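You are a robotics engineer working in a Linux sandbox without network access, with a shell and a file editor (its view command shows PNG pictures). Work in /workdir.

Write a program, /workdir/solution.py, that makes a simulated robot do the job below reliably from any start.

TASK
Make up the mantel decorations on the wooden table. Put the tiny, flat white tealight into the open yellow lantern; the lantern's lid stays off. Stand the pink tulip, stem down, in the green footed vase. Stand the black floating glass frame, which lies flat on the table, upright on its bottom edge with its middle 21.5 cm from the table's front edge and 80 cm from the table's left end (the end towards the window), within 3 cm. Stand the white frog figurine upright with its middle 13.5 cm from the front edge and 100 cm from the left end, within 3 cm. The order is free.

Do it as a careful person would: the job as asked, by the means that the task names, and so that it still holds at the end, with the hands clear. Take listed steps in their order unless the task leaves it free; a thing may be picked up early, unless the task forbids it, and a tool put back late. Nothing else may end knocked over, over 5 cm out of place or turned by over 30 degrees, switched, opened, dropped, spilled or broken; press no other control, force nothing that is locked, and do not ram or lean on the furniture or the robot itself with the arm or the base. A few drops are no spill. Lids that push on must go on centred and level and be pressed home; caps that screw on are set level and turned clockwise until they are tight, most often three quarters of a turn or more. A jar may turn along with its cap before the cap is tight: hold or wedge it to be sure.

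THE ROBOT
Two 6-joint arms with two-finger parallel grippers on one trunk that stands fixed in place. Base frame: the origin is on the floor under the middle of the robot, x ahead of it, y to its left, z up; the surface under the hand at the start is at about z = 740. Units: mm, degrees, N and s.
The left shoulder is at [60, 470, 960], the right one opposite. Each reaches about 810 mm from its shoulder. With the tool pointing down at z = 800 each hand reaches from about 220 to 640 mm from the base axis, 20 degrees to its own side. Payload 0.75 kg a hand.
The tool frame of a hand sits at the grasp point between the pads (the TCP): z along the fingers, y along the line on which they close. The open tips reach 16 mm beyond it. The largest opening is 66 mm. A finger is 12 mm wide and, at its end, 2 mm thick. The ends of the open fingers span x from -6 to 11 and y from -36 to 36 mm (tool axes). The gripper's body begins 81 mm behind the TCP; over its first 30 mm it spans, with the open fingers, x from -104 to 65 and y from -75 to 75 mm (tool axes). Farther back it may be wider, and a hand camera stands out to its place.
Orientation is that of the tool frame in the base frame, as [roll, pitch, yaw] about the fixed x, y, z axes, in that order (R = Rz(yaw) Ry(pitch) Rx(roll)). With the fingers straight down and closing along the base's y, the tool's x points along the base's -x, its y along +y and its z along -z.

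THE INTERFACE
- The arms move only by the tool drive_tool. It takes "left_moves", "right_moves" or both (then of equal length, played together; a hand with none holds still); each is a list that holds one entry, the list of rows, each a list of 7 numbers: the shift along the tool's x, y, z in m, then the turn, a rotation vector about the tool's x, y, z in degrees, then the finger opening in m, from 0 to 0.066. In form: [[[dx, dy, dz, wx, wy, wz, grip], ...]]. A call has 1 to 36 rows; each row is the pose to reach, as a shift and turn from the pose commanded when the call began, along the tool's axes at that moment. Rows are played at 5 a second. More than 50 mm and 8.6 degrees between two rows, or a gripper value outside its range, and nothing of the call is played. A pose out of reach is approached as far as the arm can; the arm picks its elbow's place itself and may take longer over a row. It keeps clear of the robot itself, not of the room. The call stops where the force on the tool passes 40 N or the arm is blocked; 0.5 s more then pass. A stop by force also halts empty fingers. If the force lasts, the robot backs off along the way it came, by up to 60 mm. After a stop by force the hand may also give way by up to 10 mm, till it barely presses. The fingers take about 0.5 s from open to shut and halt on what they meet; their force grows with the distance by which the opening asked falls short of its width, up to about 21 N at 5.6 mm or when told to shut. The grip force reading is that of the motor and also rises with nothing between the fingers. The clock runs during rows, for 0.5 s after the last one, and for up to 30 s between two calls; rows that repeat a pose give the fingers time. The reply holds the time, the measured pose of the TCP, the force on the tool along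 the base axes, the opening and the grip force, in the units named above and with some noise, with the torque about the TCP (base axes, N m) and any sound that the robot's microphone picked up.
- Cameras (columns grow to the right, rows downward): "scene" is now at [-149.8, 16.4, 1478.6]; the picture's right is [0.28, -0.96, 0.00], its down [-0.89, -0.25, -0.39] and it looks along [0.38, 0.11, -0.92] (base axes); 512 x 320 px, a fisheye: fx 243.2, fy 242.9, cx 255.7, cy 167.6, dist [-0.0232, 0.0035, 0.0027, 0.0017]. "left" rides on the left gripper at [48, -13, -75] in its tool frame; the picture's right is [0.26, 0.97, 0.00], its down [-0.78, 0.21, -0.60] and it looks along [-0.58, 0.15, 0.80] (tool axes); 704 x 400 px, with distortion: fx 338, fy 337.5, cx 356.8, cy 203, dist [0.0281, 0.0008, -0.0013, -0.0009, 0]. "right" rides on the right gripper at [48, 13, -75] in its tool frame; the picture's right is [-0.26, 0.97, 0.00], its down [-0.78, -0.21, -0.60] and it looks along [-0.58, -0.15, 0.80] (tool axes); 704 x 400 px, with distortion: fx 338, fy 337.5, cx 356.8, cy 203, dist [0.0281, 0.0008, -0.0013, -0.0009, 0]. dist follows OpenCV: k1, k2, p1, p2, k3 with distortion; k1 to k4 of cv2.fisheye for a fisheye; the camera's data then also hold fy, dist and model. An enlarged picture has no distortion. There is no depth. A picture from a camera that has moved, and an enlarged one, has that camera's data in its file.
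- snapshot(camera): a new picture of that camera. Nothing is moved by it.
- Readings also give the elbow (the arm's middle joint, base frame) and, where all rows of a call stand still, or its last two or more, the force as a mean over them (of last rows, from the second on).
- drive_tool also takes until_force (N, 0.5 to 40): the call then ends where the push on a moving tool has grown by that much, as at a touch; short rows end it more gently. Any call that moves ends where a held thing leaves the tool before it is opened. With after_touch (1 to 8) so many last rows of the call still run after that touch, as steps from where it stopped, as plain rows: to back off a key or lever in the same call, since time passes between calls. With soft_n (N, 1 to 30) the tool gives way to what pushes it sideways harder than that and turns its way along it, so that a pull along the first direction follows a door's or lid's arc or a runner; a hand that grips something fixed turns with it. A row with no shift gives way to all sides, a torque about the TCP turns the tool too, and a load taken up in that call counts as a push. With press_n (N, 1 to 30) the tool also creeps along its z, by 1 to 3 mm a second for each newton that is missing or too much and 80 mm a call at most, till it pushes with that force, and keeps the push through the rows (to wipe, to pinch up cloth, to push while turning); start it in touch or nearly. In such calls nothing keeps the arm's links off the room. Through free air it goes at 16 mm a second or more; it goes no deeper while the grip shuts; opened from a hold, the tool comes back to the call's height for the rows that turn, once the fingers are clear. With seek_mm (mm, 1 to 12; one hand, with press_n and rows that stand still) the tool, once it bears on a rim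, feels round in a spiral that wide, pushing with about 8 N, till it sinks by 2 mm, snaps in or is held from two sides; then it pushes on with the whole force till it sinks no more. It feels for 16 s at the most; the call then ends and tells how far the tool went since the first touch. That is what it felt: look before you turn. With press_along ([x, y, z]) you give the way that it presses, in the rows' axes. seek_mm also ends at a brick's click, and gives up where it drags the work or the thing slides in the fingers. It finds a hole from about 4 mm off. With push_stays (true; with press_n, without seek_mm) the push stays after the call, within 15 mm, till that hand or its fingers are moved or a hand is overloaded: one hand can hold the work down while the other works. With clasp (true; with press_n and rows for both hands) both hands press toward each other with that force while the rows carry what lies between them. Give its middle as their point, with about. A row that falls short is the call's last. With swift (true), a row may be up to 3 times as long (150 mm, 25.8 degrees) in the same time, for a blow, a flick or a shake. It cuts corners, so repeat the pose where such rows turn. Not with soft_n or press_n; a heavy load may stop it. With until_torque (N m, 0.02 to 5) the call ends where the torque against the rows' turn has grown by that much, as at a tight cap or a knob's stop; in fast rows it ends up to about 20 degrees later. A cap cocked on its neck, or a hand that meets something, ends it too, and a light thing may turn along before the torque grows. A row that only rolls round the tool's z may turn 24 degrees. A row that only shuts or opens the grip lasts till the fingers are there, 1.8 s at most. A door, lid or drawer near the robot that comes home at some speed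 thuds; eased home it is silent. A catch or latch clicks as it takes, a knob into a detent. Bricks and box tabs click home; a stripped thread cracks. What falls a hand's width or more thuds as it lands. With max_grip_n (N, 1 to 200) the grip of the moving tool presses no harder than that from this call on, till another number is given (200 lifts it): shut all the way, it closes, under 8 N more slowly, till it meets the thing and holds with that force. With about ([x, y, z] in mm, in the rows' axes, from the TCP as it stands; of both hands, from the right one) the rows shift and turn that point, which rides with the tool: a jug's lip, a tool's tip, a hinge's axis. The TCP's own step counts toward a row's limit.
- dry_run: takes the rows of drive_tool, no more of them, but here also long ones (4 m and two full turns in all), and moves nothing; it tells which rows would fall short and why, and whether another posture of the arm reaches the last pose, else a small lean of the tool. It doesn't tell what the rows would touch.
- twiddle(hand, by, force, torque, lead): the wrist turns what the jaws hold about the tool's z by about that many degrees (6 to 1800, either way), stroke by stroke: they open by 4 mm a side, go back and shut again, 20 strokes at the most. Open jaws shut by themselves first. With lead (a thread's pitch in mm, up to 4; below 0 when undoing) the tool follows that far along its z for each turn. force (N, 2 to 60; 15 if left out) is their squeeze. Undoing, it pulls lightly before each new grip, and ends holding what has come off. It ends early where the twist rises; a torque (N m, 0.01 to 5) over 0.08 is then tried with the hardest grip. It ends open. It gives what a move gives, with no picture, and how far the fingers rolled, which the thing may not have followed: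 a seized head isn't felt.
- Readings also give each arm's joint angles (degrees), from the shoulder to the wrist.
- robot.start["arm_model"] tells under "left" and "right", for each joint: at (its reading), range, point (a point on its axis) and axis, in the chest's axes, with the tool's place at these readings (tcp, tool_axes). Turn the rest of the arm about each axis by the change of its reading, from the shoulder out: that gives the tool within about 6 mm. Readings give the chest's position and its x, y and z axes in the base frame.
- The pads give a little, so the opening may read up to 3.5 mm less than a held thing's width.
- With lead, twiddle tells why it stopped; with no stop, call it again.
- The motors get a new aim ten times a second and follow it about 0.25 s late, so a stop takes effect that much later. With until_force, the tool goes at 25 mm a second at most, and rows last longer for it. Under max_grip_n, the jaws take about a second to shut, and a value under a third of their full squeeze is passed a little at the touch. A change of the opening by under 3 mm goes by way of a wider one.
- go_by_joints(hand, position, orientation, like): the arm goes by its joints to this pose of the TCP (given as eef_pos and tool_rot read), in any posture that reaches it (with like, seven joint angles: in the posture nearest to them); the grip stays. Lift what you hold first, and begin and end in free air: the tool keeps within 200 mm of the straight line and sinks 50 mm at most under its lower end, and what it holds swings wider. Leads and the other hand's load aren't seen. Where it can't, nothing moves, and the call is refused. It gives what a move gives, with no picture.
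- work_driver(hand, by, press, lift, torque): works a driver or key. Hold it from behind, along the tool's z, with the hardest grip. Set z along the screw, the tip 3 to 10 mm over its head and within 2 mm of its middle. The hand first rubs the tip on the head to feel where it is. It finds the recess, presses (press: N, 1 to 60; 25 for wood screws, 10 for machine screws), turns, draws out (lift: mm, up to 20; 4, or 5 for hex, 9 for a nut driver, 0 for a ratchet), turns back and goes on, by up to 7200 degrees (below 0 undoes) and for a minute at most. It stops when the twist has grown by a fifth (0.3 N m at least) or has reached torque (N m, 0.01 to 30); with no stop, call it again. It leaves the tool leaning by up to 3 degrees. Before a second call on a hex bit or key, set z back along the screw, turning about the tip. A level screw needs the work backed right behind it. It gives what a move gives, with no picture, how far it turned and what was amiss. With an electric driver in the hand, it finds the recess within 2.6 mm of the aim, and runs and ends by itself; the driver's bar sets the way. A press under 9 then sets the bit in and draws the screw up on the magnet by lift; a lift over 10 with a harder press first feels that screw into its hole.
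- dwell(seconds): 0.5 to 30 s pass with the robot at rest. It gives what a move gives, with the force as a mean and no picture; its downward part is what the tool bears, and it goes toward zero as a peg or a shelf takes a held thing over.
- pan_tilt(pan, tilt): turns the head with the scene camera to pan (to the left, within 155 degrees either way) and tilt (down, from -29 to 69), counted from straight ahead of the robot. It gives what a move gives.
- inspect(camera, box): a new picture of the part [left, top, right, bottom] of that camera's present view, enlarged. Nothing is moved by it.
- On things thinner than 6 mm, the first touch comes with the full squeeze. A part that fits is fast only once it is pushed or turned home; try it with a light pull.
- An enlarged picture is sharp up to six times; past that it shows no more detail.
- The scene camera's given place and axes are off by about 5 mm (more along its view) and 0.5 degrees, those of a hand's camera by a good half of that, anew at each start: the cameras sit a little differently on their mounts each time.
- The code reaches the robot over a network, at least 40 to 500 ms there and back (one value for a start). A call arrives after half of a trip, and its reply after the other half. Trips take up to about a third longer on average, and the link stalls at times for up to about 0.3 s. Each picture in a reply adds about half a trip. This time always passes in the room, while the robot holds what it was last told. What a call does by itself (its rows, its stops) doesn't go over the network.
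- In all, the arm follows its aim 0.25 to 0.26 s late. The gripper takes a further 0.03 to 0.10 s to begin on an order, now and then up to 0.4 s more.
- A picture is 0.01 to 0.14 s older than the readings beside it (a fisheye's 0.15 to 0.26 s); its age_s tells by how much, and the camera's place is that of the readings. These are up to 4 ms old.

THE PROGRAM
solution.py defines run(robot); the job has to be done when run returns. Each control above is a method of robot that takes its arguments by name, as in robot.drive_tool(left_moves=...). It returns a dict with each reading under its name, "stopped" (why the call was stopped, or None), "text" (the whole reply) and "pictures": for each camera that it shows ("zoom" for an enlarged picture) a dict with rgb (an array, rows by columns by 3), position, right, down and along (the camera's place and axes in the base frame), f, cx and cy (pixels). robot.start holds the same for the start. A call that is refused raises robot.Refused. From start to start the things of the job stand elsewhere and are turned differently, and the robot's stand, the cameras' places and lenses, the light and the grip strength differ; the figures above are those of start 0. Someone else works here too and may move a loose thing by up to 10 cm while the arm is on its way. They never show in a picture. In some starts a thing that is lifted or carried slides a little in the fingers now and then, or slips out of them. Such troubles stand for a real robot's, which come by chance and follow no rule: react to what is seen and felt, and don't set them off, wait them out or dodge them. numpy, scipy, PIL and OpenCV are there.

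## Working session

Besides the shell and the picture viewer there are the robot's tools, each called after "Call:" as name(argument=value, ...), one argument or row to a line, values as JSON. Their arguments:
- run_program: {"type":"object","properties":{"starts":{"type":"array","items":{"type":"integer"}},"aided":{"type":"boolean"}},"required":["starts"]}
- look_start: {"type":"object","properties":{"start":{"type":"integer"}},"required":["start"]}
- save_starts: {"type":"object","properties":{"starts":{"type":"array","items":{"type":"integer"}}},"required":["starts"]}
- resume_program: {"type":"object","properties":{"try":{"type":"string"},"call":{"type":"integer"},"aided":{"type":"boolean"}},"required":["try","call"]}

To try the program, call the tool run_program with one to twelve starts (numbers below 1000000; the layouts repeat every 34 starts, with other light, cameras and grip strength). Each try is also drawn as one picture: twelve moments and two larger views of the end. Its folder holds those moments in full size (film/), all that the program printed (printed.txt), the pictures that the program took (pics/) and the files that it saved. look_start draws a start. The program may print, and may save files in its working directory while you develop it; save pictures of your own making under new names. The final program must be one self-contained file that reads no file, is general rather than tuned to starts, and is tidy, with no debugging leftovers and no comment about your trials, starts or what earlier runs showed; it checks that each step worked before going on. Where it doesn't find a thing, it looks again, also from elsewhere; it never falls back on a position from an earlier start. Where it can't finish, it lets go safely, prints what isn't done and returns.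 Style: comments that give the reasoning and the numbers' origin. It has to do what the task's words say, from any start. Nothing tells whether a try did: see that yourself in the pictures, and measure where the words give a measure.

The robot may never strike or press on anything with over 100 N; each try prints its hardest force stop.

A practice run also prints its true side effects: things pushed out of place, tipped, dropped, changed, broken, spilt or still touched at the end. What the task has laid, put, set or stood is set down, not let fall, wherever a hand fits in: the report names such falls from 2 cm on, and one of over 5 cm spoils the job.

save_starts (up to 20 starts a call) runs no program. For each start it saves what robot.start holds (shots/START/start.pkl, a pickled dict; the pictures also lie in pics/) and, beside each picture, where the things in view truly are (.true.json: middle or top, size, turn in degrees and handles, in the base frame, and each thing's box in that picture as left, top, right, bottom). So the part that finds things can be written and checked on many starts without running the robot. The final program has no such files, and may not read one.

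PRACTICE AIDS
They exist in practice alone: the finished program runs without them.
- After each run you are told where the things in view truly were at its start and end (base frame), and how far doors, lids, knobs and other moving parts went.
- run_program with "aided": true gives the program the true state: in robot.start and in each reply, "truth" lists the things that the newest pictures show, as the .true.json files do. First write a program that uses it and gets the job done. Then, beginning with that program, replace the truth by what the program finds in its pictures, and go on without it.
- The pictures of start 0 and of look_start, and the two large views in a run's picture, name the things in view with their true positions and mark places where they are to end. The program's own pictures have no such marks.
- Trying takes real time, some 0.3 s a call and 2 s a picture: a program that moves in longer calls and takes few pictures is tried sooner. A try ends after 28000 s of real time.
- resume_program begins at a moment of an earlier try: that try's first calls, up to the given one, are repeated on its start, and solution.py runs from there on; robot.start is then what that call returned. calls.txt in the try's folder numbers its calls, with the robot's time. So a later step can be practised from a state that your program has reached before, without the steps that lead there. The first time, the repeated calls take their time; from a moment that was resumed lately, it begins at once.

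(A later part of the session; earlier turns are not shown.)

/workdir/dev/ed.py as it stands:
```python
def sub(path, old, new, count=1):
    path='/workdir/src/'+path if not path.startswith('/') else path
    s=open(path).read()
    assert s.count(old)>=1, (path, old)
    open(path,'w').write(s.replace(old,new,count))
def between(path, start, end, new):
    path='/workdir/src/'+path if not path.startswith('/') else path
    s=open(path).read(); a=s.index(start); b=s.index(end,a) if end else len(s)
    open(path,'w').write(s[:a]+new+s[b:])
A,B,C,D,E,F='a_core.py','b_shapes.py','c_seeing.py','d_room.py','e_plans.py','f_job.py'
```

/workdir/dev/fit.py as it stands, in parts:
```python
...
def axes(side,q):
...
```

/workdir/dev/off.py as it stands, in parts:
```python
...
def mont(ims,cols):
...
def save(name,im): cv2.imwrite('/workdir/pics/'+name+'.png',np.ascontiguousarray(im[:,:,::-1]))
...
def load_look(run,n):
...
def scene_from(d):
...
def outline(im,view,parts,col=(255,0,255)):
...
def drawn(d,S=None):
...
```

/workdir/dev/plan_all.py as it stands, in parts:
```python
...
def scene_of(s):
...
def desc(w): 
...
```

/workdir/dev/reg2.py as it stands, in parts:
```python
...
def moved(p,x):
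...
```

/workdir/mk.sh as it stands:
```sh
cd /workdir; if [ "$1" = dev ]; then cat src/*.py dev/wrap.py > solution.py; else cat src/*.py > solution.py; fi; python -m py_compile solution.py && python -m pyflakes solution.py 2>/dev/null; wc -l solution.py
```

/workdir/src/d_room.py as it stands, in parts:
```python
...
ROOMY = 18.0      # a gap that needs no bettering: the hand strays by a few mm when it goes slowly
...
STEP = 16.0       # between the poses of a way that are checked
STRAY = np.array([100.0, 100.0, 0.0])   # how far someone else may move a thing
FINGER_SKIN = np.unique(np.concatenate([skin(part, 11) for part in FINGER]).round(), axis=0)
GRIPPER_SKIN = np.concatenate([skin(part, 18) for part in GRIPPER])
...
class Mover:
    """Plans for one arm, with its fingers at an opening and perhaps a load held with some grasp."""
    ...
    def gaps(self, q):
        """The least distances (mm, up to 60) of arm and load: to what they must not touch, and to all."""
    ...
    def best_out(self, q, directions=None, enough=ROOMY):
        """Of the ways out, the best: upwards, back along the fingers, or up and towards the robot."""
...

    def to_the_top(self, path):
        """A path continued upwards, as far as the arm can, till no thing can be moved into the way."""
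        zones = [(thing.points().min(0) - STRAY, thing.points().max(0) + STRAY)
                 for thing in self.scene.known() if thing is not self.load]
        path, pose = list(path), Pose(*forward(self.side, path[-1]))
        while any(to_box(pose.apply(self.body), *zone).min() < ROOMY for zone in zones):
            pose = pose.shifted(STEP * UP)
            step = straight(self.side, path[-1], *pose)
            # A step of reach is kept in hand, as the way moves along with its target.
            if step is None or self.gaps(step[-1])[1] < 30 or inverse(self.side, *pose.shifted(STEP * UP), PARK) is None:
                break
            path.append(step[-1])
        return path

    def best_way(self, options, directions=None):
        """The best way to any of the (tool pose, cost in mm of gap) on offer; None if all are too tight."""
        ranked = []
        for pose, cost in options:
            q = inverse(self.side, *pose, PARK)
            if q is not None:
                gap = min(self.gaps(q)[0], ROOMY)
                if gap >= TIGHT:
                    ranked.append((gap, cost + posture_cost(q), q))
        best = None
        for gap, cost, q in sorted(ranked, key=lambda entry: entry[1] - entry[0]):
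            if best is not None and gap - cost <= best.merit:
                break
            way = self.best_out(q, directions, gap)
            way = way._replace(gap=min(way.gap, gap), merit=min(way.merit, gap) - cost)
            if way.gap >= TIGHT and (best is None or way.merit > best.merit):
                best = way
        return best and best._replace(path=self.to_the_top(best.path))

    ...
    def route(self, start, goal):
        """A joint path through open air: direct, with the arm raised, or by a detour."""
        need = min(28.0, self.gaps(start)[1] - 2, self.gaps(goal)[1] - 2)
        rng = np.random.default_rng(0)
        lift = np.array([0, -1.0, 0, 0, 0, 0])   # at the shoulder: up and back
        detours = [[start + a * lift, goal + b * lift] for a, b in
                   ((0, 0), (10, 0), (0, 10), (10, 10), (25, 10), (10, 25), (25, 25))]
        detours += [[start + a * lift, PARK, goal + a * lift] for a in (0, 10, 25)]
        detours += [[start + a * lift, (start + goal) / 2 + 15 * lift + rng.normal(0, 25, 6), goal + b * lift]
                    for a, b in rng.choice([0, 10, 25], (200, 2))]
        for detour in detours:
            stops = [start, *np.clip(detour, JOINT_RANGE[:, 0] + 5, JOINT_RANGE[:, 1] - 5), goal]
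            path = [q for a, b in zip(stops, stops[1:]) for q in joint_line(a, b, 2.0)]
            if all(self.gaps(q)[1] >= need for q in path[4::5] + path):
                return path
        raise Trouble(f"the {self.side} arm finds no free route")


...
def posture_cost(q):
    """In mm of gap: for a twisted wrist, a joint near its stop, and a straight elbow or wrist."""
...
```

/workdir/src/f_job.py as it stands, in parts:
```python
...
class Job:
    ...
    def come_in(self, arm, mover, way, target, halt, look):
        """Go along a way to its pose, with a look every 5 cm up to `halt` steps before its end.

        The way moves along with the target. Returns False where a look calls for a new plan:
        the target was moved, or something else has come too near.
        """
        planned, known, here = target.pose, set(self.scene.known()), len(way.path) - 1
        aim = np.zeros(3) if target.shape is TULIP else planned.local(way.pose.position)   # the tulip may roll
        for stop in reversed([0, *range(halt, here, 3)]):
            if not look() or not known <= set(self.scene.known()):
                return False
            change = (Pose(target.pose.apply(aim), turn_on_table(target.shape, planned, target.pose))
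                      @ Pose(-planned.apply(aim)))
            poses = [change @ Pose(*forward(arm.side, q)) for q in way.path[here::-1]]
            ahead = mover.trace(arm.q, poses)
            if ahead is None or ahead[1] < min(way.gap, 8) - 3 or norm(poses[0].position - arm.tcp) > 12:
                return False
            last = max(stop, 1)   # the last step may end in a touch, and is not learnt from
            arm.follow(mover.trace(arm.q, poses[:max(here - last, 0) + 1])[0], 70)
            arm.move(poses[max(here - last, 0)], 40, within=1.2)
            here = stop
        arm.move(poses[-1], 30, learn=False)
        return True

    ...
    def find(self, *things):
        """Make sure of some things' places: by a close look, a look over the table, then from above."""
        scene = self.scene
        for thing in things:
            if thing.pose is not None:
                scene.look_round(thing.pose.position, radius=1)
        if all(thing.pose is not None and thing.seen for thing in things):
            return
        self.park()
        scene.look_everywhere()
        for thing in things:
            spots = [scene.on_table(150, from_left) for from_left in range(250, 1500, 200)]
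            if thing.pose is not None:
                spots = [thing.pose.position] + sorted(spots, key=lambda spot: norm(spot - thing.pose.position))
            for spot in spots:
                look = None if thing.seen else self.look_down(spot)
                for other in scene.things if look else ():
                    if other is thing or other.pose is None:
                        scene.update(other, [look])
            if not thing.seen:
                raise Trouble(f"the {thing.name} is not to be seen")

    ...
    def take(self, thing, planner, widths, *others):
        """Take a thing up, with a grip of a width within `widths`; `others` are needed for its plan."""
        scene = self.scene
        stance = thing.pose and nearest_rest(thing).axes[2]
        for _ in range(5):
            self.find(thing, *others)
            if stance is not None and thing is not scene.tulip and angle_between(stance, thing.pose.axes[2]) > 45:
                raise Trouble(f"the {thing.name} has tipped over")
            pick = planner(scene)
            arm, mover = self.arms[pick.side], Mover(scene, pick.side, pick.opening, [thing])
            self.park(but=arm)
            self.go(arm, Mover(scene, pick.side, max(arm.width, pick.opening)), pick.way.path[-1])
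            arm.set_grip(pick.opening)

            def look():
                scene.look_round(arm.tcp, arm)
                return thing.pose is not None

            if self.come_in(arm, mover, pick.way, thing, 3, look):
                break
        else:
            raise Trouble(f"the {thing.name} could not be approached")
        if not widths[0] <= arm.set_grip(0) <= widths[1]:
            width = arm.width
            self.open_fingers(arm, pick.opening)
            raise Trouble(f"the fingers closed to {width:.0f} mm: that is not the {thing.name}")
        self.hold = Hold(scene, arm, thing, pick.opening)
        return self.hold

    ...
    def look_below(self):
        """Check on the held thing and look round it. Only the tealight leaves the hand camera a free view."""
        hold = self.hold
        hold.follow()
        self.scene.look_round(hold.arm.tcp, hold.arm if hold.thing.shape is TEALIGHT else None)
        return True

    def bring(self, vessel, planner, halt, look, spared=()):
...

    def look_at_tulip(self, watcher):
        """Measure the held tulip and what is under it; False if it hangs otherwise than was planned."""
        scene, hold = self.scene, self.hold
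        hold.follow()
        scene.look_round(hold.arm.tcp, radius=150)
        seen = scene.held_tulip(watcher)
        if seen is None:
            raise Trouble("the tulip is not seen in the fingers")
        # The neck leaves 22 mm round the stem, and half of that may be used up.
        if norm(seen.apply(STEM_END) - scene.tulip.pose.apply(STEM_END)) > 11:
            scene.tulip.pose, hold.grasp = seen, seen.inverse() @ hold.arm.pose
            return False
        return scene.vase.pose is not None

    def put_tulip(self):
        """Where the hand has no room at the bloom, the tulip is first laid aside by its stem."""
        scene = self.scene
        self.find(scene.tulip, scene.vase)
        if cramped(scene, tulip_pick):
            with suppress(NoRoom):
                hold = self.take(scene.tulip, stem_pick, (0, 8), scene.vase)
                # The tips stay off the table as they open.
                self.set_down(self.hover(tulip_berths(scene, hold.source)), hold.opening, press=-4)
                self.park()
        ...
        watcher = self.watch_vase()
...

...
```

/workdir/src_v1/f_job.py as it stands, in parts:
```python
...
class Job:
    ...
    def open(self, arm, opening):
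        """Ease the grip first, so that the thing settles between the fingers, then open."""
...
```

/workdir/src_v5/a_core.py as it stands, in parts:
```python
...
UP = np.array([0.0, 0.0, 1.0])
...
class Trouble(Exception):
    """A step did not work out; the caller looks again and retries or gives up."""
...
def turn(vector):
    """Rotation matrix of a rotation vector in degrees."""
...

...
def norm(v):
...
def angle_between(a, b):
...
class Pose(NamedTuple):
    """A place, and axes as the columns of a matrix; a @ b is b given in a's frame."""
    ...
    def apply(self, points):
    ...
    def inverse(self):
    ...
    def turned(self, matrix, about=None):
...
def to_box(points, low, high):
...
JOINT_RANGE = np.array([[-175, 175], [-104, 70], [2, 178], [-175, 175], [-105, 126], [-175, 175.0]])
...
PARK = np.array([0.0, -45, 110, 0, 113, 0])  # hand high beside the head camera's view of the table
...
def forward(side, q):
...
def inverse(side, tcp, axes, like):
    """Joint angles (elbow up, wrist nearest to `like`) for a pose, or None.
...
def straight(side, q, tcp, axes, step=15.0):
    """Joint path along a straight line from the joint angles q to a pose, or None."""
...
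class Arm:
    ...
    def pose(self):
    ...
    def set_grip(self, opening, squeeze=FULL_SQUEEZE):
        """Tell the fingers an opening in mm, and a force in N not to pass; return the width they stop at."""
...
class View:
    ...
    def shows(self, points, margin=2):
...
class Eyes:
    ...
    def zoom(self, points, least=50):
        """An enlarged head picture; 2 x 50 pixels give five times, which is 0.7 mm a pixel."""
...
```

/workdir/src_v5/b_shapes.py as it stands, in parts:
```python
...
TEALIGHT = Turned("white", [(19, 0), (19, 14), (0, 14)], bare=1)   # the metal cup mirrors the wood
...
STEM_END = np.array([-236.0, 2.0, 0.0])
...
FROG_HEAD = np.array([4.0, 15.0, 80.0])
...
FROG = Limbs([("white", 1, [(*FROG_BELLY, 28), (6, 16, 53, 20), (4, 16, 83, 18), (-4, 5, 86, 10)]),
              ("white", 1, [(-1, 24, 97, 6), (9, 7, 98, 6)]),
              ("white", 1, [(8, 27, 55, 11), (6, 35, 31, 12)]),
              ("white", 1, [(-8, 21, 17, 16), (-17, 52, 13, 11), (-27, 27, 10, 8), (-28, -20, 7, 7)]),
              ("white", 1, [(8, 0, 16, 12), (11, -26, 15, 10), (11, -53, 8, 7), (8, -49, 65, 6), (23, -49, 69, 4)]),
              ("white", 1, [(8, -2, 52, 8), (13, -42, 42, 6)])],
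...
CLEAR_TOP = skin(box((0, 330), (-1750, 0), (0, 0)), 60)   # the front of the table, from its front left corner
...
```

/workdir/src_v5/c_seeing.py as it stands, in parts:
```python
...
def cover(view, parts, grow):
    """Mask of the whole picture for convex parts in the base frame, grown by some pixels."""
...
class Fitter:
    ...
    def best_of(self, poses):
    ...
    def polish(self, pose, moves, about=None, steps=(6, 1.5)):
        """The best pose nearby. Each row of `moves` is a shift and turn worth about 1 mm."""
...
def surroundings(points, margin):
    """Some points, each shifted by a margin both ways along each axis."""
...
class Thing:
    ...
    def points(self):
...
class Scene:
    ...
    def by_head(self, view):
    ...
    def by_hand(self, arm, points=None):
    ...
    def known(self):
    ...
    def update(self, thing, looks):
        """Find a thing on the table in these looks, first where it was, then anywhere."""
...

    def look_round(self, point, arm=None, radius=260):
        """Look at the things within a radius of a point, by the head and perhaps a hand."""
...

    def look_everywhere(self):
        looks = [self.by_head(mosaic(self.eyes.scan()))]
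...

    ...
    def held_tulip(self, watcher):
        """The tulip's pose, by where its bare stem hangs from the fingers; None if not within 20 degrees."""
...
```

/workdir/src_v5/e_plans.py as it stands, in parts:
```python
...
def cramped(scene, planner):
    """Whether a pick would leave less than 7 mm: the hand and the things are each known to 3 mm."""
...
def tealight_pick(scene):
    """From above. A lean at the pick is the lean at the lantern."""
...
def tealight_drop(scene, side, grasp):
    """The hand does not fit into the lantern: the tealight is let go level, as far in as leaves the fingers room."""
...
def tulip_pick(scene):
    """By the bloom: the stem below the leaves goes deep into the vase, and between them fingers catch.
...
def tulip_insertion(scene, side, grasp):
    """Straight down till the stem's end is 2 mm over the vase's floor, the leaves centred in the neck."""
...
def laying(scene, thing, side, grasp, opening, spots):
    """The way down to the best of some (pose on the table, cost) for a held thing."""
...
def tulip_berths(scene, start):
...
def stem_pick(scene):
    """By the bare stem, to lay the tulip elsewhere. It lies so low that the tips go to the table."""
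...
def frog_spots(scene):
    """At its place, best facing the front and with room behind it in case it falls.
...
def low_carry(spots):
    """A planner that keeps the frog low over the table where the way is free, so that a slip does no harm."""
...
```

```bash
cd /workdir && python - <<'EOF'
exec(open('dev/ed.py').read())
between(C, '''    def look_round(self, point, arm=None, radius=260):''', '''    def look_everywhere(self):''', '''    def look_at(self, things, arm=None):
        """Look closely at some things, by the head and perhaps a hand; return whether one has moved."""
        before = {thing: thing.pose for thing in things if thing.pose is not None}
        looks = [self.by_hand(arm)] if arm else []
        zooms = []
        for thing in before:
            if not any(zoom.shows(thing.points(), 20).all() for zoom in zooms):
                zooms.append(self.eyes.zoom(surroundings(thing.points(), 40), 60))
        looks += [self.by_head(zoom) for zoom in zooms]
        for thing in self.things:
            if thing in before or thing.pose is None:
                self.update(thing, looks)
        return any(thing.seen and norm(thing.pose.position - pose.position) > 8 for thing, pose in before.items())

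    def look_round(self, point, arm=None):
        """Look at what may get in the way of a hand at a point: 26 cm are hand, STRAY and half a lantern."""
        near = [thing for thing in self.known() if thing.resting and norm((point - thing.pose.position)[:2]) < 260]
        if near and self.look_at(near, arm):   # it may have been seen while still on the move
            self.look_at(near, arm)

''')
sub(F, '''                scene.look_round(thing.pose.position, radius=1)''', '''                scene.look_at([thing])''')
sub(F, '''        The way moves along with the target. Returns False where a look calls for a new plan:
        the target was moved, or something else has come too near.
''', '''        The way moves along with the target. Returns False where a new plan is needed: the target
        was moved, something else has come too near, or look() tells that the load has shifted.
''')
sub(F, '''            if not look() or not known <= set(self.scene.known()):''', '''            if look() or not known <= set(self.scene.known()):''')
sub(F, '''            arm.set_grip(pick.opening)

            def look():
                scene.look_round(arm.tcp, arm)
                return thing.pose is not None

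            if self.come_in(arm, mover, pick.way, thing, 3, look):''', '''            arm.set_grip(pick.opening)
            if self.come_in(arm, mover, pick.way, thing, 3, lambda: scene.look_round(arm.tcp, arm)):''')
sub(F, '''hold.arm if hold.thing.shape is TEALIGHT else None)
        return True
''', '''hold.arm if hold.thing.shape is TEALIGHT else None)
''')
between(F, '''    def look_at_tulip(self, watcher):''', '''    def put_tulip(self):''', '''    def look_at_tulip(self, watcher):
        """Measure the held tulip and what is under it; return whether it hangs otherwise than was planned."""
        scene, hold = self.scene, self.hold
        self.look_below()
        seen = scene.held_tulip(watcher)
        if seen is None:
            raise Trouble("the tulip is not seen in the fingers")
        # The neck leaves 22 mm round the stem, and half of that may be used up.
        shifted = norm(seen.apply(STEM_END) - scene.tulip.pose.apply(STEM_END)) > 11
        if shifted:
            scene.tulip.pose, hold.grasp = seen, seen.inverse() @ hold.arm.pose
        return shifted

''')
sub(D, '''            # A step of reach is kept in hand, as the way moves along with its target.
            if step is None or self.gaps(step[-1])[1] < 30 or inverse(self.side, *pose.shifted(STEP * UP), PARK) is None:
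                break
''', '''            spare = inverse(self.side, *pose.shifted(STEP * UP), PARK)   # the way may move with its target
            if step is None or spare is None or self.gaps(step[-1])[1] < 30:
                break
''')
EOF
cat > dev/expo.py <<'EOF'
import sys
a=sys.argv[1:]; sys.argv=sys.argv[:1]
exec(open('/workdir/dev/mc.py').read())
def expo(m,path):
    zones=[(t.points().min(0)-STRAY,t.points().max(0)+STRAY) for t in m.scene.known() if t is not m.load]
    d=[]
    for q in path:
        P=Pose(*forward(m.side,q)).apply(m.body); best=99
        for lo,hi in zones:
            ins=np.all((P[:,:2]>lo[:2])&(P[:,:2]<hi[:2]),1)
            if ins.any(): best=min(best,P[ins,2].min()-hi[2])
        d.append(best)
    return '%.0f/%.0f/%.0f'%(d[0],min(d),d[-1])
for s in range(int(a[0]),int(a[1])):
    S=scene_of(s); out=[f'L{s}']
    def routes(p,th,w):
        m=Mover(S,p.side,p.opening); out.append('n%d '%len(p.way.path)+expo(m,m.route(PARK,p.way.path[-1])))
        c=Mover(S,p.side,40,(),th,p.grasp); o=c.to_the_top(c.best_out(p.way.path[0]).path); out.append('> n%d n%d '%(len(o),len(w.path))+expo(c,c.route(o[-1],w.path[-1])))
    out.append('teal'); p=tealight_pick(S); w=tealight_drop(S,p.side,p.grasp); routes(p,S.tealight,w); S.tealight.pose=S.lantern.pose
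    out.append('| tulip')
    if cramped(S,tulip_pick):
        p=stem_pick(S); w=laying(S,S.tulip,p.side,p.grasp,26,tulip_berths(S,S.tulip.pose)); routes(p,S.tulip,w); S.tulip.pose=w.pose@p.grasp.inverse(); out.append('|')
    p=tulip_pick(S); w=tulip_insertion(S,p.side,p.grasp); routes(p,S.tulip,w); S.tulip.pose=w.pose@p.grasp.inverse()
    for name,th,pk,cy in (('frame',S.frame,frame_pick,frame_carry),('frog',S.frog,frog_pick,low_carry(frog_spots(S)[::2]))):
        out.append('| '+name); p=pk(S); m=Mover(S,p.side,p.opening); out.append('n%d '%len(p.way.path)+expo(m,m.route(PARK,p.way.path[-1]))); c=cy(S,p.side,p.grasp,p.way.path[0],th.pose); th.pose=c.goal
    print(*out,flush=True)
EOF
(timeout 560 python dev/expo.py 0 17 > /tmp/a.txt 2>&1 &  timeout 560 python dev/expo.py 17 34 > /tmp/b.txt 2>&1; wait); cat /tmp/a.txt /tmp/b.txt
```

```text
L0 teal n13 99/19/19 > n14 n5 31/19/49 | tulip n16 99/27/27 > n16 n13 24/19/43 | frame n8 99/27/27 | frog n6 99/27/27
L1 teal n16 99/22/22 > n16 n4 19/19/42 | tulip n16 99/27/27 > n16 n13 24/16/43 | frame n5 99/52/52 | frog n6 99/40/40
L2 teal n14 99/32/32 > n14 n5 32/28/49 | tulip n16 99/25/25 > n17 n17 41/41/41 | n16 99/29/29 > n17 n13 41/-14/43 | frame n5 99/51/51 | frog n6 99/40/40
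L3 teal n13 99/19/19 > n14 n5 32/16/49 | tulip n16 99/22/22 > n16 n16 25/25/25 | n13 99/20/20 > n16 n13 32/12/43 | frame n5 99/52/52 | frog n10 99/99/99
L4 teal n16 99/28/28 > n16 n5 25/25/49 | tulip n16 99/25/25 > n16 n16 36/25/25 | n16 99/29/29 > n16 n13 25/25/43 | frame n5 99/51/51 | frog n6 99/40/40
L5 teal n13 99/19/19 > n14 n5 32/28/49 | tulip n16 99/27/27 > n16 n13 24/17/43 | frame n7 99/36/52 | frog n6 99/40/40
L6 teal n13 99/55/55 > n11 n5 46/24/49 | tulip n16 99/27/27 > n16 n13 24/22/43 | frame n8 99/27/27 | frog n6 99/27/27
L7 teal n15 99/57/57 > n14 n5 60/12/49 | tulip n16 99/27/27 > n16 n13 24/-8/43 | frame n5 99/52/52 | frog n6 99/40/40
L8 teal n13 99/19/19 > n14 n5 32/32/49 | tulip n16 99/25/25 > n16 n13 24/24/43 | frame n7 99/36/44 | frog n6 99/40/40
L9 teal n14 99/34/34 > n14 n5 31/21/49 | tulip n15 99/37/41 > n16 n13 24/5/43 | frame n5 99/51/51 | frog n6 99/40/40
L10 teal n13 99/19/19 > n14 n5 32/30/49 | tulip n16 99/20/20 > n16 n16 31/25/25 | n16 99/29/29 > n16 n13 25/25/43 | frame n5 99/52/52 | frog n6 99/40/40
L11 teal n14 99/35/35 > n14 n5 32/5/49 | tulip n7 99/-114/-114 > n7 n13 -128/-128/43 | frame n5 99/51/51 | frog n6 99/40/40
L12 teal n16 99/28/28 > n16 n5 25/25/49 | tulip n6 99/-128/-128 > n5 n13 -156/-156/43 | frame n6 99/44/47 | frog n6 99/40/40
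L13 teal n13 99/19/19 > n14 n5 32/32/49 | tulip n16 99/32/32 > n16 n13 24/16/43 | frame n5 99/52/52 | frog n6 99/40/40
L14 teal n16 99/40/47 > n16 n5 41/27/49 | tulip n9 99/-85/-85 > n9 n13 -86/-86/43 | frame n5 99/52/52 | frog n6 99/40/40
L15 teal n13 99/27/27 > n14 n5 51/23/49 | tulip n16 99/27/27 > n16 n13 24/22/43 | frame n5 99/52/52 | frog n7 99/56/56
L16 teal n16 99/28/28 > n16 n5 25/25/49 | tulip n16 99/21/21 > n16 n17 25/25/33 | n16 99/29/29 > n16 n13 20/-31/43 | frame n8 99/27/27 | frog n6 99/27/27
L17 teal n14 99/32/32 > n14 n5 29/25/49 | tulip n16 99/27/27 > n17 n13 40/33/43 | frame n5 99/52/52 | frog n6 99/40/40
L18 teal n15 99/51/51 > n14 n5 28/14/49 | tulip n11 99/-48/-43 > n11 n13 -46/-46/43 | frame n5 99/52/52 | frog n8 99/72/72
L19 teal n13 99/19/19 > n14 n5 32/31/49 | tulip n16 99/33/33 > n16 n13 24/20/43 | frame n5 99/52/52 | frog n6 99/40/40
L20 teal n13 99/19/19 > n14 n5 32/32/49 | tulip n16 99/27/27 > n16 n13 24/15/43 | frame n5 99/52/52 | frog n6 99/40/40
L21 teal n16 99/36/36 > n16 n5 50/29/49 | tulip n16 99/26/26 > n16 n13 24/3/43 | frame n5 99/52/52 | frog n6 99/40/40
L22 teal n16 99/24/24 > n16 n5 21/21/49 | tulip n16 99/27/27 > n16 n13 24/13/43 | frame n5 99/26/52 | frog n6 99/40/40
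L23 teal n16 99/28/28 > n16 n5 25/25/49 | tulip n11 99/-54/-54 > n11 n13 -45/-45/43 | frame n5 99/51/51 | frog n6 99/40/40
L24 teal n13 99/19/19 > n14 n5 32/19/49 | tulip n16 99/27/27 > n16 n13 24/8/43 | frame n5 99/52/52 | frog n6 99/40/40
L25 teal n15 99/51/51 > n16 n5 64/30/49 | tulip n16 99/42/46 > n16 n13 24/10/43 | frame n5 99/52/52 | frog n6 99/40/40
L26 teal n16 99/24/24 > n16 n4 20/20/42 | tulip n16 99/25/25 > n16 n16 25/23/23 | n16 99/29/29 > n16 n13 25/25/43 | frame n8 99/27/27 | frog n6 99/27/27
L27 teal n16 99/28/28 > n16 n5 25/25/49 | tulip n16 99/27/27 > n16 n13 24/19/43 | frame n8 99/40/40 | frog n6 99/40/40
L28 teal n13 99/19/19 > n14 n5 29/20/49 | tulip n16 99/27/27 > n16 n13 24/10/43 | frame n8 99/27/27 | frog n11 99/99/99
L29 teal n16 99/42/42 > n15 n5 45/15/49 | tulip n16 99/27/27 > n16 n13 24/21/43 | frame n5 99/52/52 | frog n6 99/40/40
L30 teal n16 99/28/28 > n16 n5 25/25/49 | tulip n16 99/25/25 > n16 n16 34/25/25 | n13 99/-19/-19 > n13 n13 -10/-10/43 | frame n5 99/52/52 | frog n6 99/40/40
L31 teal n16 99/26/26 > n16 n4 34/34/39 | tulip n16 99/27/27 > n16 n13 24/10/43 | frame n5 99/52/52 | frog n6 99/40/40
L32 teal n16 99/23/23 > n16 n4 20/20/42 | tulip n16 99/25/25 > n16 n16 25/25/25 | n13 99/20/20 > n16 n13 25/23/43 | frame n5 99/52/52 | frog n6 99/40/40
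L33 teal n16 99/28/28 > n16 n5 25/25/49 | tulip n16 99/25/25 > n16 n13 24/19/43 | frame n5 99/52/52 | frog n6 99/40/40
```

```bash
cd /workdir && cat > /tmp/w.py <<'EOF'
import sys
sys.argv=sys.argv[:1]
exec(open('/workdir/dev/mc.py').read())
for s in (11,12,14,18,23):
    S=scene_of(s); S.tealight.pose=S.lantern.pose
    p=tulip_pick(S); m=Mover(S,p.side,p.opening,[S.tulip])
    print(s,desc(p.way),'lantern',S.lantern.pose.position,'vase',S.vase.pose.position)
    print('  ',[(forward(p.side,q)[0].round().tolist(),round(m.gaps(q)[1])) for q in p.way.path[::2]])
    pose=Pose(*forward(p.side,p.way.path[-1])); 
    for d in (UP,-pose.axes[:,2]):
        print('  ',[ (lambda q: None if q is None else round(m.gaps(q)[1]))(inverse(p.side,*pose.shifted(d*16*k),PARK)) for k in range(12)])
EOF
python /tmp/w.py
```

```text
11 gap 16 m 10 tilt 25 hd -35 xh 5 z 764 n7 q [8, 32, 110, 36, 19, 159] lantern [433. 243. 740.] vase [320. 554. 740.]
   [([518.0, 363.0, 764.0], 1), ([507.0, 371.0, 793.0], 18), ([496.0, 379.0, 822.0], 25), ([485.0, 387.0, 851.0], 31)]
   [31, 31, 32, 39, 50, 54, 59, 60, 60, 60, 60, 60]
   [31, 35, 39, 47, 59, 60, 60, 60, 60, 60, 60, 60]
12 gap 16 m 13 tilt 25 hd -35 xh 5 z 764 n6 q [8, 32, 110, 36, 19, 159] lantern [479. 219. 740.] vase [373. 510. 740.]
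   [([518.0, 363.0, 764.0], 1), ([507.0, 371.0, 793.0], 18), ([496.0, 379.0, 822.0], 40)]
   [43, 42, 45, 52, 58, 60, 60, 60, 60, 60, 60, 60]
   [43, 35, 32, 32, 33, 40, 46, 53, 60, 60, 60, 60]
14 gap 15 m 11 tilt 25 hd -35 xh 5 z 764 n9 q [22, 35, 103, -162, -18, 9] lantern [451. 139. 740.] vase [305. 417. 740.]
   [([518.0, 263.0, 764.0], 2), ([507.0, 271.0, 793.0], 18), ([496.0, 279.0, 822.0], 27), ([485.0, 287.0, 851.0], 36), ([474.0, 295.0, 880.0], 45)]
   [45, 50, 59, 60, 60, 60, 60, 60, 60, 60, 60, 60]
   [45, 54, 60, 60, 60, 60, 60, 60, 60, 60, 60, 60]
18 gap 16 m 11 tilt 25 hd -35 xh 5 z 764 n11 q [18, 28, 119, -141, -12, -17] lantern [429. 178. 740.] vase [356. 497. 740.]
   [([468.0, 313.0, 764.0], 2), ([462.0, 317.0, 794.0], 15), ([462.0, 317.0, 826.0], 27), ([462.0, 317.0, 858.0], 27), ([462.0, 317.0, 890.0], 32), ([462.0, 317.0, 922.0], 47)]
   [47, 50, 54, 59, 60, 60, 60, 60, 60, 60, 60, 60]
   [47, 53, 60, 60, 60, 60, 60, 60, 60, 60, 60, 60]
23 gap 16 m 13 tilt 25 hd -35 xh 5 z 764 n11 q [14, 39, 95, -158, -24, -2] lantern [511. 180. 740.] vase [430. 468. 740.]
   [([568.0, 313.0, 764.0], 2), ([562.0, 317.0, 794.0], 15), ([562.0, 317.0, 826.0], 24), ([562.0, 317.0, 858.0], 24), ([562.0, 317.0, 890.0], 29), ([562.0, 317.0, 922.0], 46)]
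   [46, 50, None, None, None, 60, 60, 60, 60, 60, 60, 60]
   [46, 52, 59, 60, None, None, None, None, None, None, None, None]
```

```bash
cd /workdir && python - <<'EOF'
exec(open('dev/ed.py').read())
between(D, '''    def to_the_top(self, path):''', '''    def best_way(self''', '''    def to_the_top(self, path):
        """A path continued upwards, while that is free, till no thing can be moved into the hand's way."""
        zones = [(thing.points().min(0) - STRAY, thing.points().max(0) + STRAY)
                 for thing in self.scene.known() if thing is not self.load]
        while True:
            q, pose = path[-1], Pose(*forward(self.side, path[-1]))
            if all(to_box(pose.apply(self.body), *zone).min() >= ROOMY for zone in zones):
                return path
            # Where straight up would near a stop or straighten the wrist, the shoulder lifts the arm as it is.
            step = straight(self.side, q, *pose.shifted(STEP * UP))
            q = step[-1] if step and posture_cost(step[-1]) < posture_cost(q) + 0.25 else q + 2 * LIFT
            if self.gaps(q)[1] < 30 or q[1] < JOINT_RANGE[1, 0] + 14:
                return path
            path = [*path, q]

''')
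sub(D, '''        lift = np.array([0, -1.0, 0, 0, 0, 0])   # at the shoulder: up and back
''', '')
sub(D, '''FINGER_SKIN = ''', '''LIFT = np.array([0, -1.0, 0, 0, 0, 0])  # a degree at the shoulder, up and back: some 8 mm at the hand
FINGER_SKIN = ''')
s=open('src/d_room.py').read().replace('* lift','* LIFT'); open('src/d_room.py','w').write(s)
EOF
(timeout 560 python dev/expo.py 0 17 > /tmp/a.txt 2>&1 &  timeout 560 python dev/expo.py 17 34 > /tmp/b.txt 2>&1; wait); cat /tmp/a.txt /tmp/b.txt | grep -E "/-|Trace|Error"; sh mk.sh dev
```

```text
L2 teal n14 99/32/32 > n14 n5 32/28/49 | tulip n16 99/25/25 > n17 n17 41/41/41 | n16 99/29/29 > n17 n13 41/-14/43 | frame n5 99/51/51 | frog n6 99/40/40
L7 teal n15 99/57/57 > n14 n5 60/12/49 | tulip n16 99/27/27 > n16 n13 24/-8/43 | frame n5 99/52/52 | frog n6 99/40/40
L12 teal n16 99/28/28 > n16 n5 25/25/49 | tulip n15 99/18/18 > n5 n13 -156/-156/43 | frame n6 99/44/47 | frog n6 99/40/40
L14 teal n16 99/40/47 > n16 n5 41/27/49 | tulip n16 99/28/28 > n21 n13 22/-1/43 | frame n5 99/52/52 | frog n6 99/40/40
L16 teal n16 99/28/28 > n16 n5 25/25/49 | tulip n16 99/21/21 > n16 n17 25/25/33 | n16 99/29/29 > n16 n13 20/-31/43 | frame n8 99/27/27 | frog n6 99/27/27
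2381 solution.py
```

Call:
resume_program(
  try="043_start233",
  call=1,
  aided=true,
)

```text
start 233: the program ran to its end; ended at 437 s after 279 calls; force stops 0; side effects: none; picture: runs/051_start233/film.png
truly, at the start (base frame, mm): tealight middle [415.0, 317.0, 748.0], turned -172.0 degrees; ceramic lantern middle [467.0, 122.0, 848.0], turned 98.0 degrees; silk tulip middle [466.0, 259.0, 751.0], turned -90.0 degrees; footed vase middle [359.0, 423.0, 828.0], turned -175.0 degrees; floating frame middle [454.0, -180.0, 755.0], turned 90.0 degrees; framing table top [625.0, -150.0, 740.0], turned -90.0 degrees; frog figurine middle [370.0, -401.0, 790.0], turned -90.0 degrees; glazed poppy photo middle [453.0, -180.0, 756.0], turned 90.0 degrees; floating frame pane middle [453.0, -180.0, 754.0], turned 90.0 degrees
truly, at the end (base frame, mm): tealight middle [463.0, 119.0, 753.0], turned 113.0 degrees; ceramic lantern middle [467.0, 122.0, 848.0], turned 98.0 degrees; silk tulip middle [436.0, 428.0, 897.0], turned -163.0 degrees; footed vase middle [436.0, 406.0, 828.0], turned -177.0 degrees; floating frame middle [516.0, -55.0, 854.0], turned 90.0 degrees; frog figurine middle [438.0, -257.0, 790.0], turned -89.0 degrees
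truly, parts that move: green candle key slides from 0 (shut) to 2 (open) mm: -0 at the start, -0 to -0 on the way, -0 at the end; minute hand turns from 0 (shut) to 360 (open) degrees: 0 at the start, 0 to 0 on the way, 0 at the end; hour hand turns from 0 (shut) to 360 (open) degrees: -0 at the start, -0 to -0 on the way, -0 at the end; left framing table drawer slides from 0 (shut) to 685 (open) mm: 0 at the start, 0 to 0 on the way, 0 at the end; cream candle key slides from 0 (shut) to 2 (open) mm: -0 at the start, -0 to -0 on the way, -0 at the end; second hand turns from 0 (shut) to 360 (open) degrees: -0 at the start, -0 to -0 on the way, -0 at the end; right framing table drawer slides from 0 (shut) to 685 (open) mm: 0 at the start, 0 to 0 on the way, 0 at the end
All four decorations are in place.
```

```bash
cd /workdir; cut -c1-200 runs/051_start233/log.txt
```

```text
  128 #51  calib rms 0.34 n14 [ 3.8  4.1  1.4 -0.6 -0.   0.1] [(array([-0.3, -0.1,  0.1,  1.3, -0.3,  1.2]), array([-2.4,  1.2,  0.6])), (array([-0.7, -0.3,  0.7,  2.3, -1.1, -0.7]), array([-0.6,  0.1
  128 #51  table [303.9 745.1] -0.00 true [305. 750.]
  128 #61     upd lantern seen err [-5.  -0.4] moved 0 yaw 0
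  128 #61     upd vase seen err [-1.6 -0.2] moved 0 yaw 0
  128 #61     upd frame seen err [-2.1  0.5] moved 0 yaw -90
  128 #61     upd frog seen err [-0.1  2.7] moved 0 yaw 1
  128 #61     upd tulip seen err [ 5.1 -0.7] moved 0 yaw 1
  128 #61     upd tealight seen err [ 1.  -0.3] moved 0 yaw 0
  128 #61  tealight_done  -> False (0s)
  155 #71        truth footed vase [359.0, 423.0, 828.0] -> [436.0, 406.0, 828.0] yaw -177.0 tilt 0
  155 #74        upd vase seen err [-1.9  1.3] moved 79 yaw 0
  155 #77    come_in tealight gap 18 tilt 10 n16 q[24, 34, 102, -1, 53, -5] miss [  9.8  -5.9 190.6] F [ 3.1 -1.8  7.1] -> False (17s)
  176 #103        upd vase seen err [-0.7  4. ] moved 1 yaw 0
  176 #103        upd tealight seen err [-1.2  2.9] moved 3 yaw 0
  181 #109        upd vase seen err [-0.2  5.4] moved 1 yaw 0
  181 #109        upd tealight seen err [-0.4  3.5] moved 1 yaw 0
  185 #111    come_in tealight gap 18 tilt 30 n17 q[38, 28, 124, -62, 32, 124] miss [-1.1  2.4  0.2] F [-9.1  5.3  5.8] -> True (41s)
  186 #112   take  -> left w 36.7 grasp [-5.2 -5.5 20.2] (79s)
  190 #113      held tealight in tool [-0.3  0.8 12.2] tilt 0 w 36.7 z 983
  202 #122   come_in lantern gap 15 tilt 30 n5 q[40, 16, 91, 4, 43, -8] miss [0.5 1.1 0.9] F [-12.3  11.1  -2.6] -> True (14s)
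  203 #123   SOUND heard: thud
  203 #123      truth tealight [462.0, 121.0, 961.0] -> [463.0, 119.0, 753.0] yaw 113.0 tilt 0
  207 #126  put_tealight  -> None (119s)
  215 #130   look_down  -> True (7s)
  215 #130  tealight_done  -> True (9s)
  215 #130  tulip_done  -> False (0s)
  215 #132      upd vase seen err [-0.2 -0.3] moved 6 yaw 0
  224 #139        upd lantern seen err [-1.5 -1.5] moved 2 yaw 0
  252 #170    come_in tulip gap 17 tilt 20 n16 q[26, 44, 84, -16, 34, -142] miss [-0.4  1.3 -1.3] F [-15.3   5.8   6.1] -> True (42s)
  253 #171       truth silk tulip [466.0, 259.0, 751.0] -> [467.0, 261.0, 754.0] yaw -91.0 tilt 88
  253 #171   take  -> left w 15.9 grasp [-5.8 -0.5  4.3] (54s)
  265 #174      held tulip in tool [-96.9  -2.8 -31.6] tilt 89 w 15.2 z 1000
  280 #180     held_tulip was [ 437.5  409.6 1088.6] true [[436.0, 416.0, 1087.0], 3] -> mid [ 439.4  415.1 1088.8] tilt 4 (4s)
  280 #180    look_at_tulip  -> True (6s)
  280 #180   come_in vase gap 16 tilt 107 n13 q[-21, 23, 133, 107, 101, 24] miss [ -0.8   0.4 190.7] F [13.3  4.3  0. ] -> False (6s)
  282 #185     held_tulip was [ 438.7  406.2 1087.2] true [[436.0, 407.0, 1085.0], 1] -> mid [ 438.7  406.2 1087.2] tilt 1 (4s)
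  282 #185    look_at_tulip  -> False (5s)
  284 #190     held_tulip was [ 439.3  406.8 1073.5] true [[437.0, 407.0, 1072.0], 1] -> mid [ 439.3  406.8 1073.5] tilt 0 (4s)
  284 #190    look_at_tulip  -> False (5s)
  292 #194   come_in vase gap 11 tilt 109 n13 q[-20, 25, 133, 109, 103, 25] miss [1.5 1.5 3.1] F [-9.  -4.1 11.4] -> True (21s)
  297 #198       truth silk tulip [438.0, 409.0, 899.0] -> [437.0, 428.0, 897.0] yaw -164.0 tilt 12
  298 #199   release [[370.0, -401.0, 790.0], 0] -> None (9s)
  312 #203  put_tulip  -> None (140s)
  314 #209  tulip_done  -> True (8s)
  320 #211  frame_done  -> False (6s)
  330 #218        follow miss right [-0.1 -0.  -0.   0.1  0.1 -0. ] F [-24.2 -13.7   0.7] q [ 27.  50.  56.  10.  69. -66.]
  337 #225    come_in frame gap 18 tilt 10 n5 q[27, 55, 57, 10, 64, -67] miss [-0.1  1.1 -0.7] F [-17.   -9.2   3.4] -> True (14s)
  338 #226       truth floating frame [454.0, -180.0, 755.0] -> [451.0, -180.0, 755.0] yaw 90.0 tilt 90
  338 #226   take  -> right w 16.4 grasp [  1.2 105.7  20.1] (23s)
  353 #228      held frame in tool [  2.8 102.   18.8] tilt 2 w 16.7 z 957
  361 #234    release [[370.0, -401.0, 790.0], 0] -> None (8s)
  361 #234   set_down  -> None (11s)
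  361 #234  put_frame  -> None (59s)
  370 #237  frame_done  -> True (8s)
  370 #238  frog_done  -> False (2s)
  385 #251    come_in frog gap 18 tilt 0 n6 q[16, 12, 125, 0, 43, -75] miss [-0.5 -0.7 -0.5] F [2.3 1.  7. ] -> True (13s)
  386 #252       truth frog figurine [370.0, -401.0, 790.0] -> [366.0, -402.0, 790.0] yaw -88.0 tilt 3
  386 #252   take  -> right w 34.9 grasp [ 3.6 14.6 78.9] (20s)
  390 #253      held frog in tool [18.4  8.7 28.5] tilt 1 w 35.0 z 834
  390 #255    held_frog true [[430.0, -260.0, 805.0], 1] -> back 0.4 side -1.5 c [ 429.5 -257.3  802.7] (3s)
  390 #255   look_at_frog  -> 3.496907304576003 (3s)
  396 #259        truth frog figurine [437.0, -257.0, 791.0] -> [438.0, -257.0, 790.0] yaw -89.0 tilt 0
  396 #259        grip 40/200 frog [437.0, -257.0, 791.0] 3 -> [438.0, -257.0, 790.0] 0 z 820.9
  398 #261        grip 66/200 frog [438.0, -257.0, 790.0] 0 -> [438.0, -257.0, 790.0] 0 z 820.9
  401 #262    release [[438.0, -257.0, 790.0], 0] -> None (7s)
  401 #262   stand_frog  -> None (12s)
  401 #262  put_frog  -> None (42s)
  408 #265  frog_done  -> True (8s)
  417 #269   look_down  -> True (8s)
  417 #269  tealight_done  -> True (9s)
  431 #276  tulip_done  -> True (16s)
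  437 #278  frame_done  -> True (5s)
  437 #279  frog_done  -> True (1s)
  437 #279  real 679
```

Call:
resume_program(
  try="043_start228",
  call=1,
  aided=true,
)

```text
start 228: the program ran to its end; ended at 538 s after 334 calls; force stops 0; side effects: none; picture: runs/052_start228/film.png
truly, at the start (base frame, mm): tealight middle [279.0, 490.0, 748.0], turned -73.0 degrees; ceramic lantern middle [314.0, 237.0, 848.0], turned -126.0 degrees; silk tulip middle [366.0, 359.0, 751.0], turned -90.0 degrees; footed vase middle [426.0, 543.0, 828.0], turned 3.0 degrees; floating frame middle [354.0, -80.0, 755.0], turned 90.0 degrees; framing table top [525.0, -50.0, 740.0], turned -90.0 degrees; frog figurine middle [387.0, -319.0, 790.0], turned -90.0 degrees; top rail middle [580.0, -300.0, 957.0], turned 78.0 degrees; flameless candle middle [530.0, 370.0, 791.0], turned -90.0 degrees; glazed beach photo middle [580.0, -300.0, 853.0], turned 78.0 degrees
truly, at the end (base frame, mm): tealight middle [311.0, 239.0, 753.0], turned -90.0 degrees; ceramic lantern middle [314.0, 237.0, 848.0], turned -126.0 degrees; silk tulip middle [416.0, 556.0, 893.0], turned -123.0 degrees; footed vase middle [426.0, 543.0, 828.0], turned 3.0 degrees; floating frame middle [420.0, 45.0, 854.0], turned 90.0 degrees; framing table top [525.0, -50.0, 740.0], turned -90.0 degrees; frog figurine middle [341.0, -147.0, 790.0], turned -150.0 degrees
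truly, parts that move: green candle key slides from 0 (shut) to 2 (open) mm: -0 at the start, -0 to -0 on the way, -0 at the end; cream candle key slides from 0 (shut) to 2 (open) mm: -0 at the start, -0 to -0 on the way, -0 at the end; minute hand turns from 0 (shut) to 360 (open) degrees: 0 at the start, 0 to 0 on the way, 0 at the end; hour hand turns from 0 (shut) to 360 (open) degrees: -0 at the start, -0 to -0 on the way, -0 at the end; second hand turns from 0 (shut) to 360 (open) degrees: -0 at the start, -0 to -0 on the way, -0 at the end; winding key turns from 0 (shut) to 360 (open) degrees: 0 at the start, 0 to 0 on the way, 0 at the end
Putting the frog at its place: the right arm fell short of its aim.
All four decorations are in place.
```

```bash
cd /workdir; cut -c1-200 runs/052_start228/log.txt | sed -n '1,2p;/frame_done/,$p'
```

```text
  127 #51  calib rms 0.33 n14 [-3.3  6.6  7.9 -0.3 -0.2 -0.3] [(array([ 0.5, -0.2,  0.4, -0. , -1.5,  3.4]), array([ 2.6, -0.7, -1.4])), (array([-0.8, -0.1,  0.4,  1.5,  1.2,  0. ]), array([-1. ,  0.1
  127 #51  table [211.3 844.1] -0.40 true [205. 850.]
  300 #172  frame_done  -> False (7s)
  312 #181        follow miss right [-0.   0.  -0.1 -0.2 -0.1 -0.1] F [19.6 19.3 -4.7] q [ 44.  50.  56.  -0.  73. -45.]
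  320 #190    come_in frame gap 18 tilt 0 n5 q[44, 54, 58, 0, 68, -46] miss [ 0.6 -1.4 -1. ] F [-6.  -6.   4.8] -> True (22s)
  321 #191       truth floating frame [354.0, -80.0, 755.0] -> [357.0, -80.0, 755.0] yaw 90.0 tilt 90
  321 #191   take  -> right w 16.0 grasp [ -0.1 106.4  19. ] (33s)
  333 #193      held frame in tool [ -1.8 103.6  20. ] tilt 2 w 16.1 z 959
  341 #199    release [[387.0, -319.0, 790.0], 0] -> None (9s)
  341 #199   set_down  -> None (11s)
  341 #199  put_frame  -> None (68s)
  350 #202  frame_done  -> True (10s)
  350 #203  frog_done  -> False (2s)
  364 #215    come_in frog gap 18 tilt 0 n6 q[27, 18, 115, 0, 47, -64] miss [-0.3  0.3  0.4] F [1.6 1.6 7.2] -> True (14s)
  366 #216   take  -> right w 35.1 grasp [ 4.5 14.7 80.2] (22s)
  370 #217      held frog in tool [13.8  3.1 48.4] tilt 1 w 36.3 z 838
  370 #219    held_frog true [[341.0, -157.0, 790.0], 1] -> None (5s)
  370 #219   look_at_frog  -> 0.0 (5s)
  373 #221       follow miss right [-0.4 -2.1 -0.3 -0.2 -0.2  0.2] F [-0.6 -6.8 27.8] q [ 50.  24. 101.  -3.  50. -36.]
  373 #221       held frog in tool [17.1  6.6 44.9] tilt 5 w 36.4 z 836
  376 #223   stand_frog TROUBLE the right arm fell short of its aim
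  376 #223  put_frog TROUBLE the right arm fell short of its aim
  381 #225      held frog in tool [15.2  8.6 40.5] tilt 12 w 36.4 z 832
  384 #227       truth frog figurine [387.0, -308.0, 791.0] -> [390.0, -301.0, 791.0] yaw -85.0 tilt 21
  384 #227       grip 41/200 frog [387.0, -308.0, 791.0] 12 -> [390.0, -301.0, 791.0] 21 z 832.7
  386 #229       truth frog figurine [390.0, -301.0, 791.0] -> [456.0, -291.0, 773.0] yaw -72.0 tilt 100
  387 #230   release [[456.0, -291.0, 773.0], 100] -> None (7s)
  394 #242      upd lantern seen err [-0.9 -3.3] moved 5 yaw 0
  394 #242      upd frog seen err [-3.8 -4.1] moved 38 yaw -119
  394 #242  recover  -> None (43s)
  394 #243      upd frog seen err [-3.6 -3.8] moved 1 yaw -122
  394 #243  frog_done  -> False (5s)
  394 #244       upd frog seen err [-3.5 -3.5] moved 0 yaw -119
  407 #248        upd frog seen err [-3.9 -3.4] moved 0 yaw -122
  412 #254        upd frog seen err [-4.1 -3.6] moved 0 yaw -120
  417 #257    come_in frog gap 18 tilt 0 n6 q[32, 27, 107, 0, 46, 105] miss [-0.9 -1.3 -0.2] F [2.1 1.2 6.1] -> True (17s)
  418 #258   take  -> right w 21.0 grasp [-25.3  45.3  10.6] (28s)
  427 #259      held frog in tool [-51.5  39.7  20.2] tilt 100 w 21.0 z 807
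  430 #262        truth frog figurine [419.0, -257.0, 782.0] -> [427.0, -261.0, 772.0] yaw -15.0 tilt 90
  434 #265    release [[427.0, -261.0, 772.0], 90] -> None (7s)
  434 #265   set_down  -> None (8s)
  439 #267       upd frog seen err [-2.  -2.8] moved 30 yaw 154
  449 #274        upd frog seen err [-2.1 -4. ] moved 1 yaw 167
  451 #277        upd frog seen err [-2.5 -4.4] moved 1 yaw 176
  454 #280        upd frog seen err [-3.1 -3.8] moved 0 yaw 175
  461 #285    come_in frog gap 18 tilt 30 n13 q[41, 49, 76, -16, 81, 153] miss [-0.6 -2.6 -2.3] F [1.9 3.3 4.5] -> True (23s)
  462 #286   take  -> right w 34.9 grasp [ 4.7 13.9 78.2] (34s)
  463 #287      held frog in tool [-24.8  18.3   5.3] tilt 91 w 34.9 z 777
  463 #289    held_frog true [[430.0, -254.0, 785.0], 90] -> back 91.0 side 4.7 c [ 427.5 -256.3  781.7] (3s)
  463 #289   look_at_frog  -> 1.6472125849009795 (3s)
  478 #292      held frog in tool [-28.3  10.8   6.7] tilt 8 w 33.9 z 1065
  482 #296       upd frame seen err [ 3.6 -2. ] moved 3 yaw -86
  484 #298       upd frame seen err [ 3.6 -2. ] moved 0 yaw -86
  486 #300       upd frame seen err [-0.9 -2.8] moved 5 yaw -90
  493 #305   come_in spot gap 17 tilt 64 n16 q[66, 53, 70, -45, 103, -40] miss [-0.6  1.  15.6] F [ -7.1 -13.1   4.6] -> True (26s)
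  493 #307    held_frog true [[341.0, -147.0, 807.0], 7] -> back -5.8 side 1.5 c [ 339.7 -151.1  806.2] (3s)
  493 #307   look_at_frog  -> 4.5996390918278225 (3s)
  500 #311       grip 0/1 frog [340.0, -150.0, 791.0] 3 -> [340.0, -149.0, 790.0] 0 z 815.0
  501 #312       held frog in tool [-26.6  10.5   2.5] tilt 0 w 34.3 z 815
  504 #314        grip 39/200 frog [342.0, -147.0, 790.0] 0 -> [341.0, -147.0, 790.0] 0 z 814.3
  506 #316        grip 66/200 frog [341.0, -147.0, 790.0] 0 -> [341.0, -147.0, 790.0] 0 z 813.7
  508 #317    release [[341.0, -147.0, 790.0], 0] -> None (7s)
  508 #317   stand_frog  -> None (19s)
  508 #317  put_frog  -> None (162s)
  517 #320      upd frog seen err [-1.8 -2.3] moved 8 yaw -60
  517 #320  frog_done  -> True (10s)
  522 #324   look_down  -> True (5s)
  522 #324  tealight_done  -> True (7s)
  532 #331  tulip_done  -> True (13s)
  537 #333  frame_done  -> True (5s)
  537 #334  frog_done  -> True (1s)
  537 #334  real 802
```

```bash
cd /workdir && cat > /tmp/h.py <<'EOF'
exec(open('/workdir/dev/off.py').read())
a,b=load_look('052_start228',218),load_look('052_start228',219)
S=scene_from(b); q,w=b['arms']['right']; tool=Pose(*forward('right',q))
head=S.frog.pose.apply(FROG_HEAD)
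fitter=S.fitter(S.frog,[a['look'],b['look']])
for view,maps in fitter.sources: maps['white']*=cover(view,[S.table.apply(CLEAR_TOP)],0)
swung=[S.frog.pose.turned(turn(tool.axes[:,1]*angle),head) for angle in range(-105,106,15)]
m=fitter.polish(fitter.best_of(swung),np.eye(6),head,(8,4,2,1))
print(m[1:],m.pose.apply(FROG_HEAD)-head,m.pose.apply([0,0,49.5]),angle_between(m.pose.axes[:,2],UP))
ims=[]
for d in (a,b):
    im=drawn(d,S); outline(im,d['view'],[m.pose.apply(p) for _,p in FROG.parts],(0,255,0)); ims.append(im)
save('t',mont(ims,2))
EOF
python /tmp/h.py; grep -h "held_frog" runs/0[3-5]*/log.txt | grep -c None;  grep -h "held_frog" runs/0[3-5]*/log.txt | wc -l; grep  "held_frog" runs/0[3-5]*/log.txt | grep None | cut -c1-200
```

```text
(np.float64(4276.972438243608), np.float64(0.664), np.float64(0.8237549031147081), np.float64(1.748280269336064e-05)) [  2.4   1.1 -18.8] [ 340.5 -157.2  789.1] 0.5850912758203108
8
79
runs/030_start114/log.txt:  597 #61    held_frog true [[349.0, -202.0, 790.0], 0] -> None (3s)
runs/030_start114/log.txt:  686 #108    held_frog true [[419.0, -216.0, 786.0], 88] -> None (5s)
runs/030_start114/log.txt:  809 #166    held_frog true [[361.0, -111.0, 787.0], 85] -> None (6s)
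runs/030_start114/log.txt: 1018 #269    held_frog true [[346.0, -110.0, 784.0], 88] -> None (5s)
runs/031_start117/log.txt:  540 #22  held_frog true [[436.0, -257.0, 798.0], 2] -> None (7s)
runs/031_start117/log.txt:  582 #40  held_frog true [[445.0, -254.0, 798.0], 2] -> None (6s)
runs/034_start114/log.txt:  575 #50    held_frog true [[385.0, -155.0, 809.0], 9] -> None (6s)
runs/052_start228/log.txt:  370 #219    held_frog true [[341.0, -157.0, 790.0], 1] -> None (5s)
```

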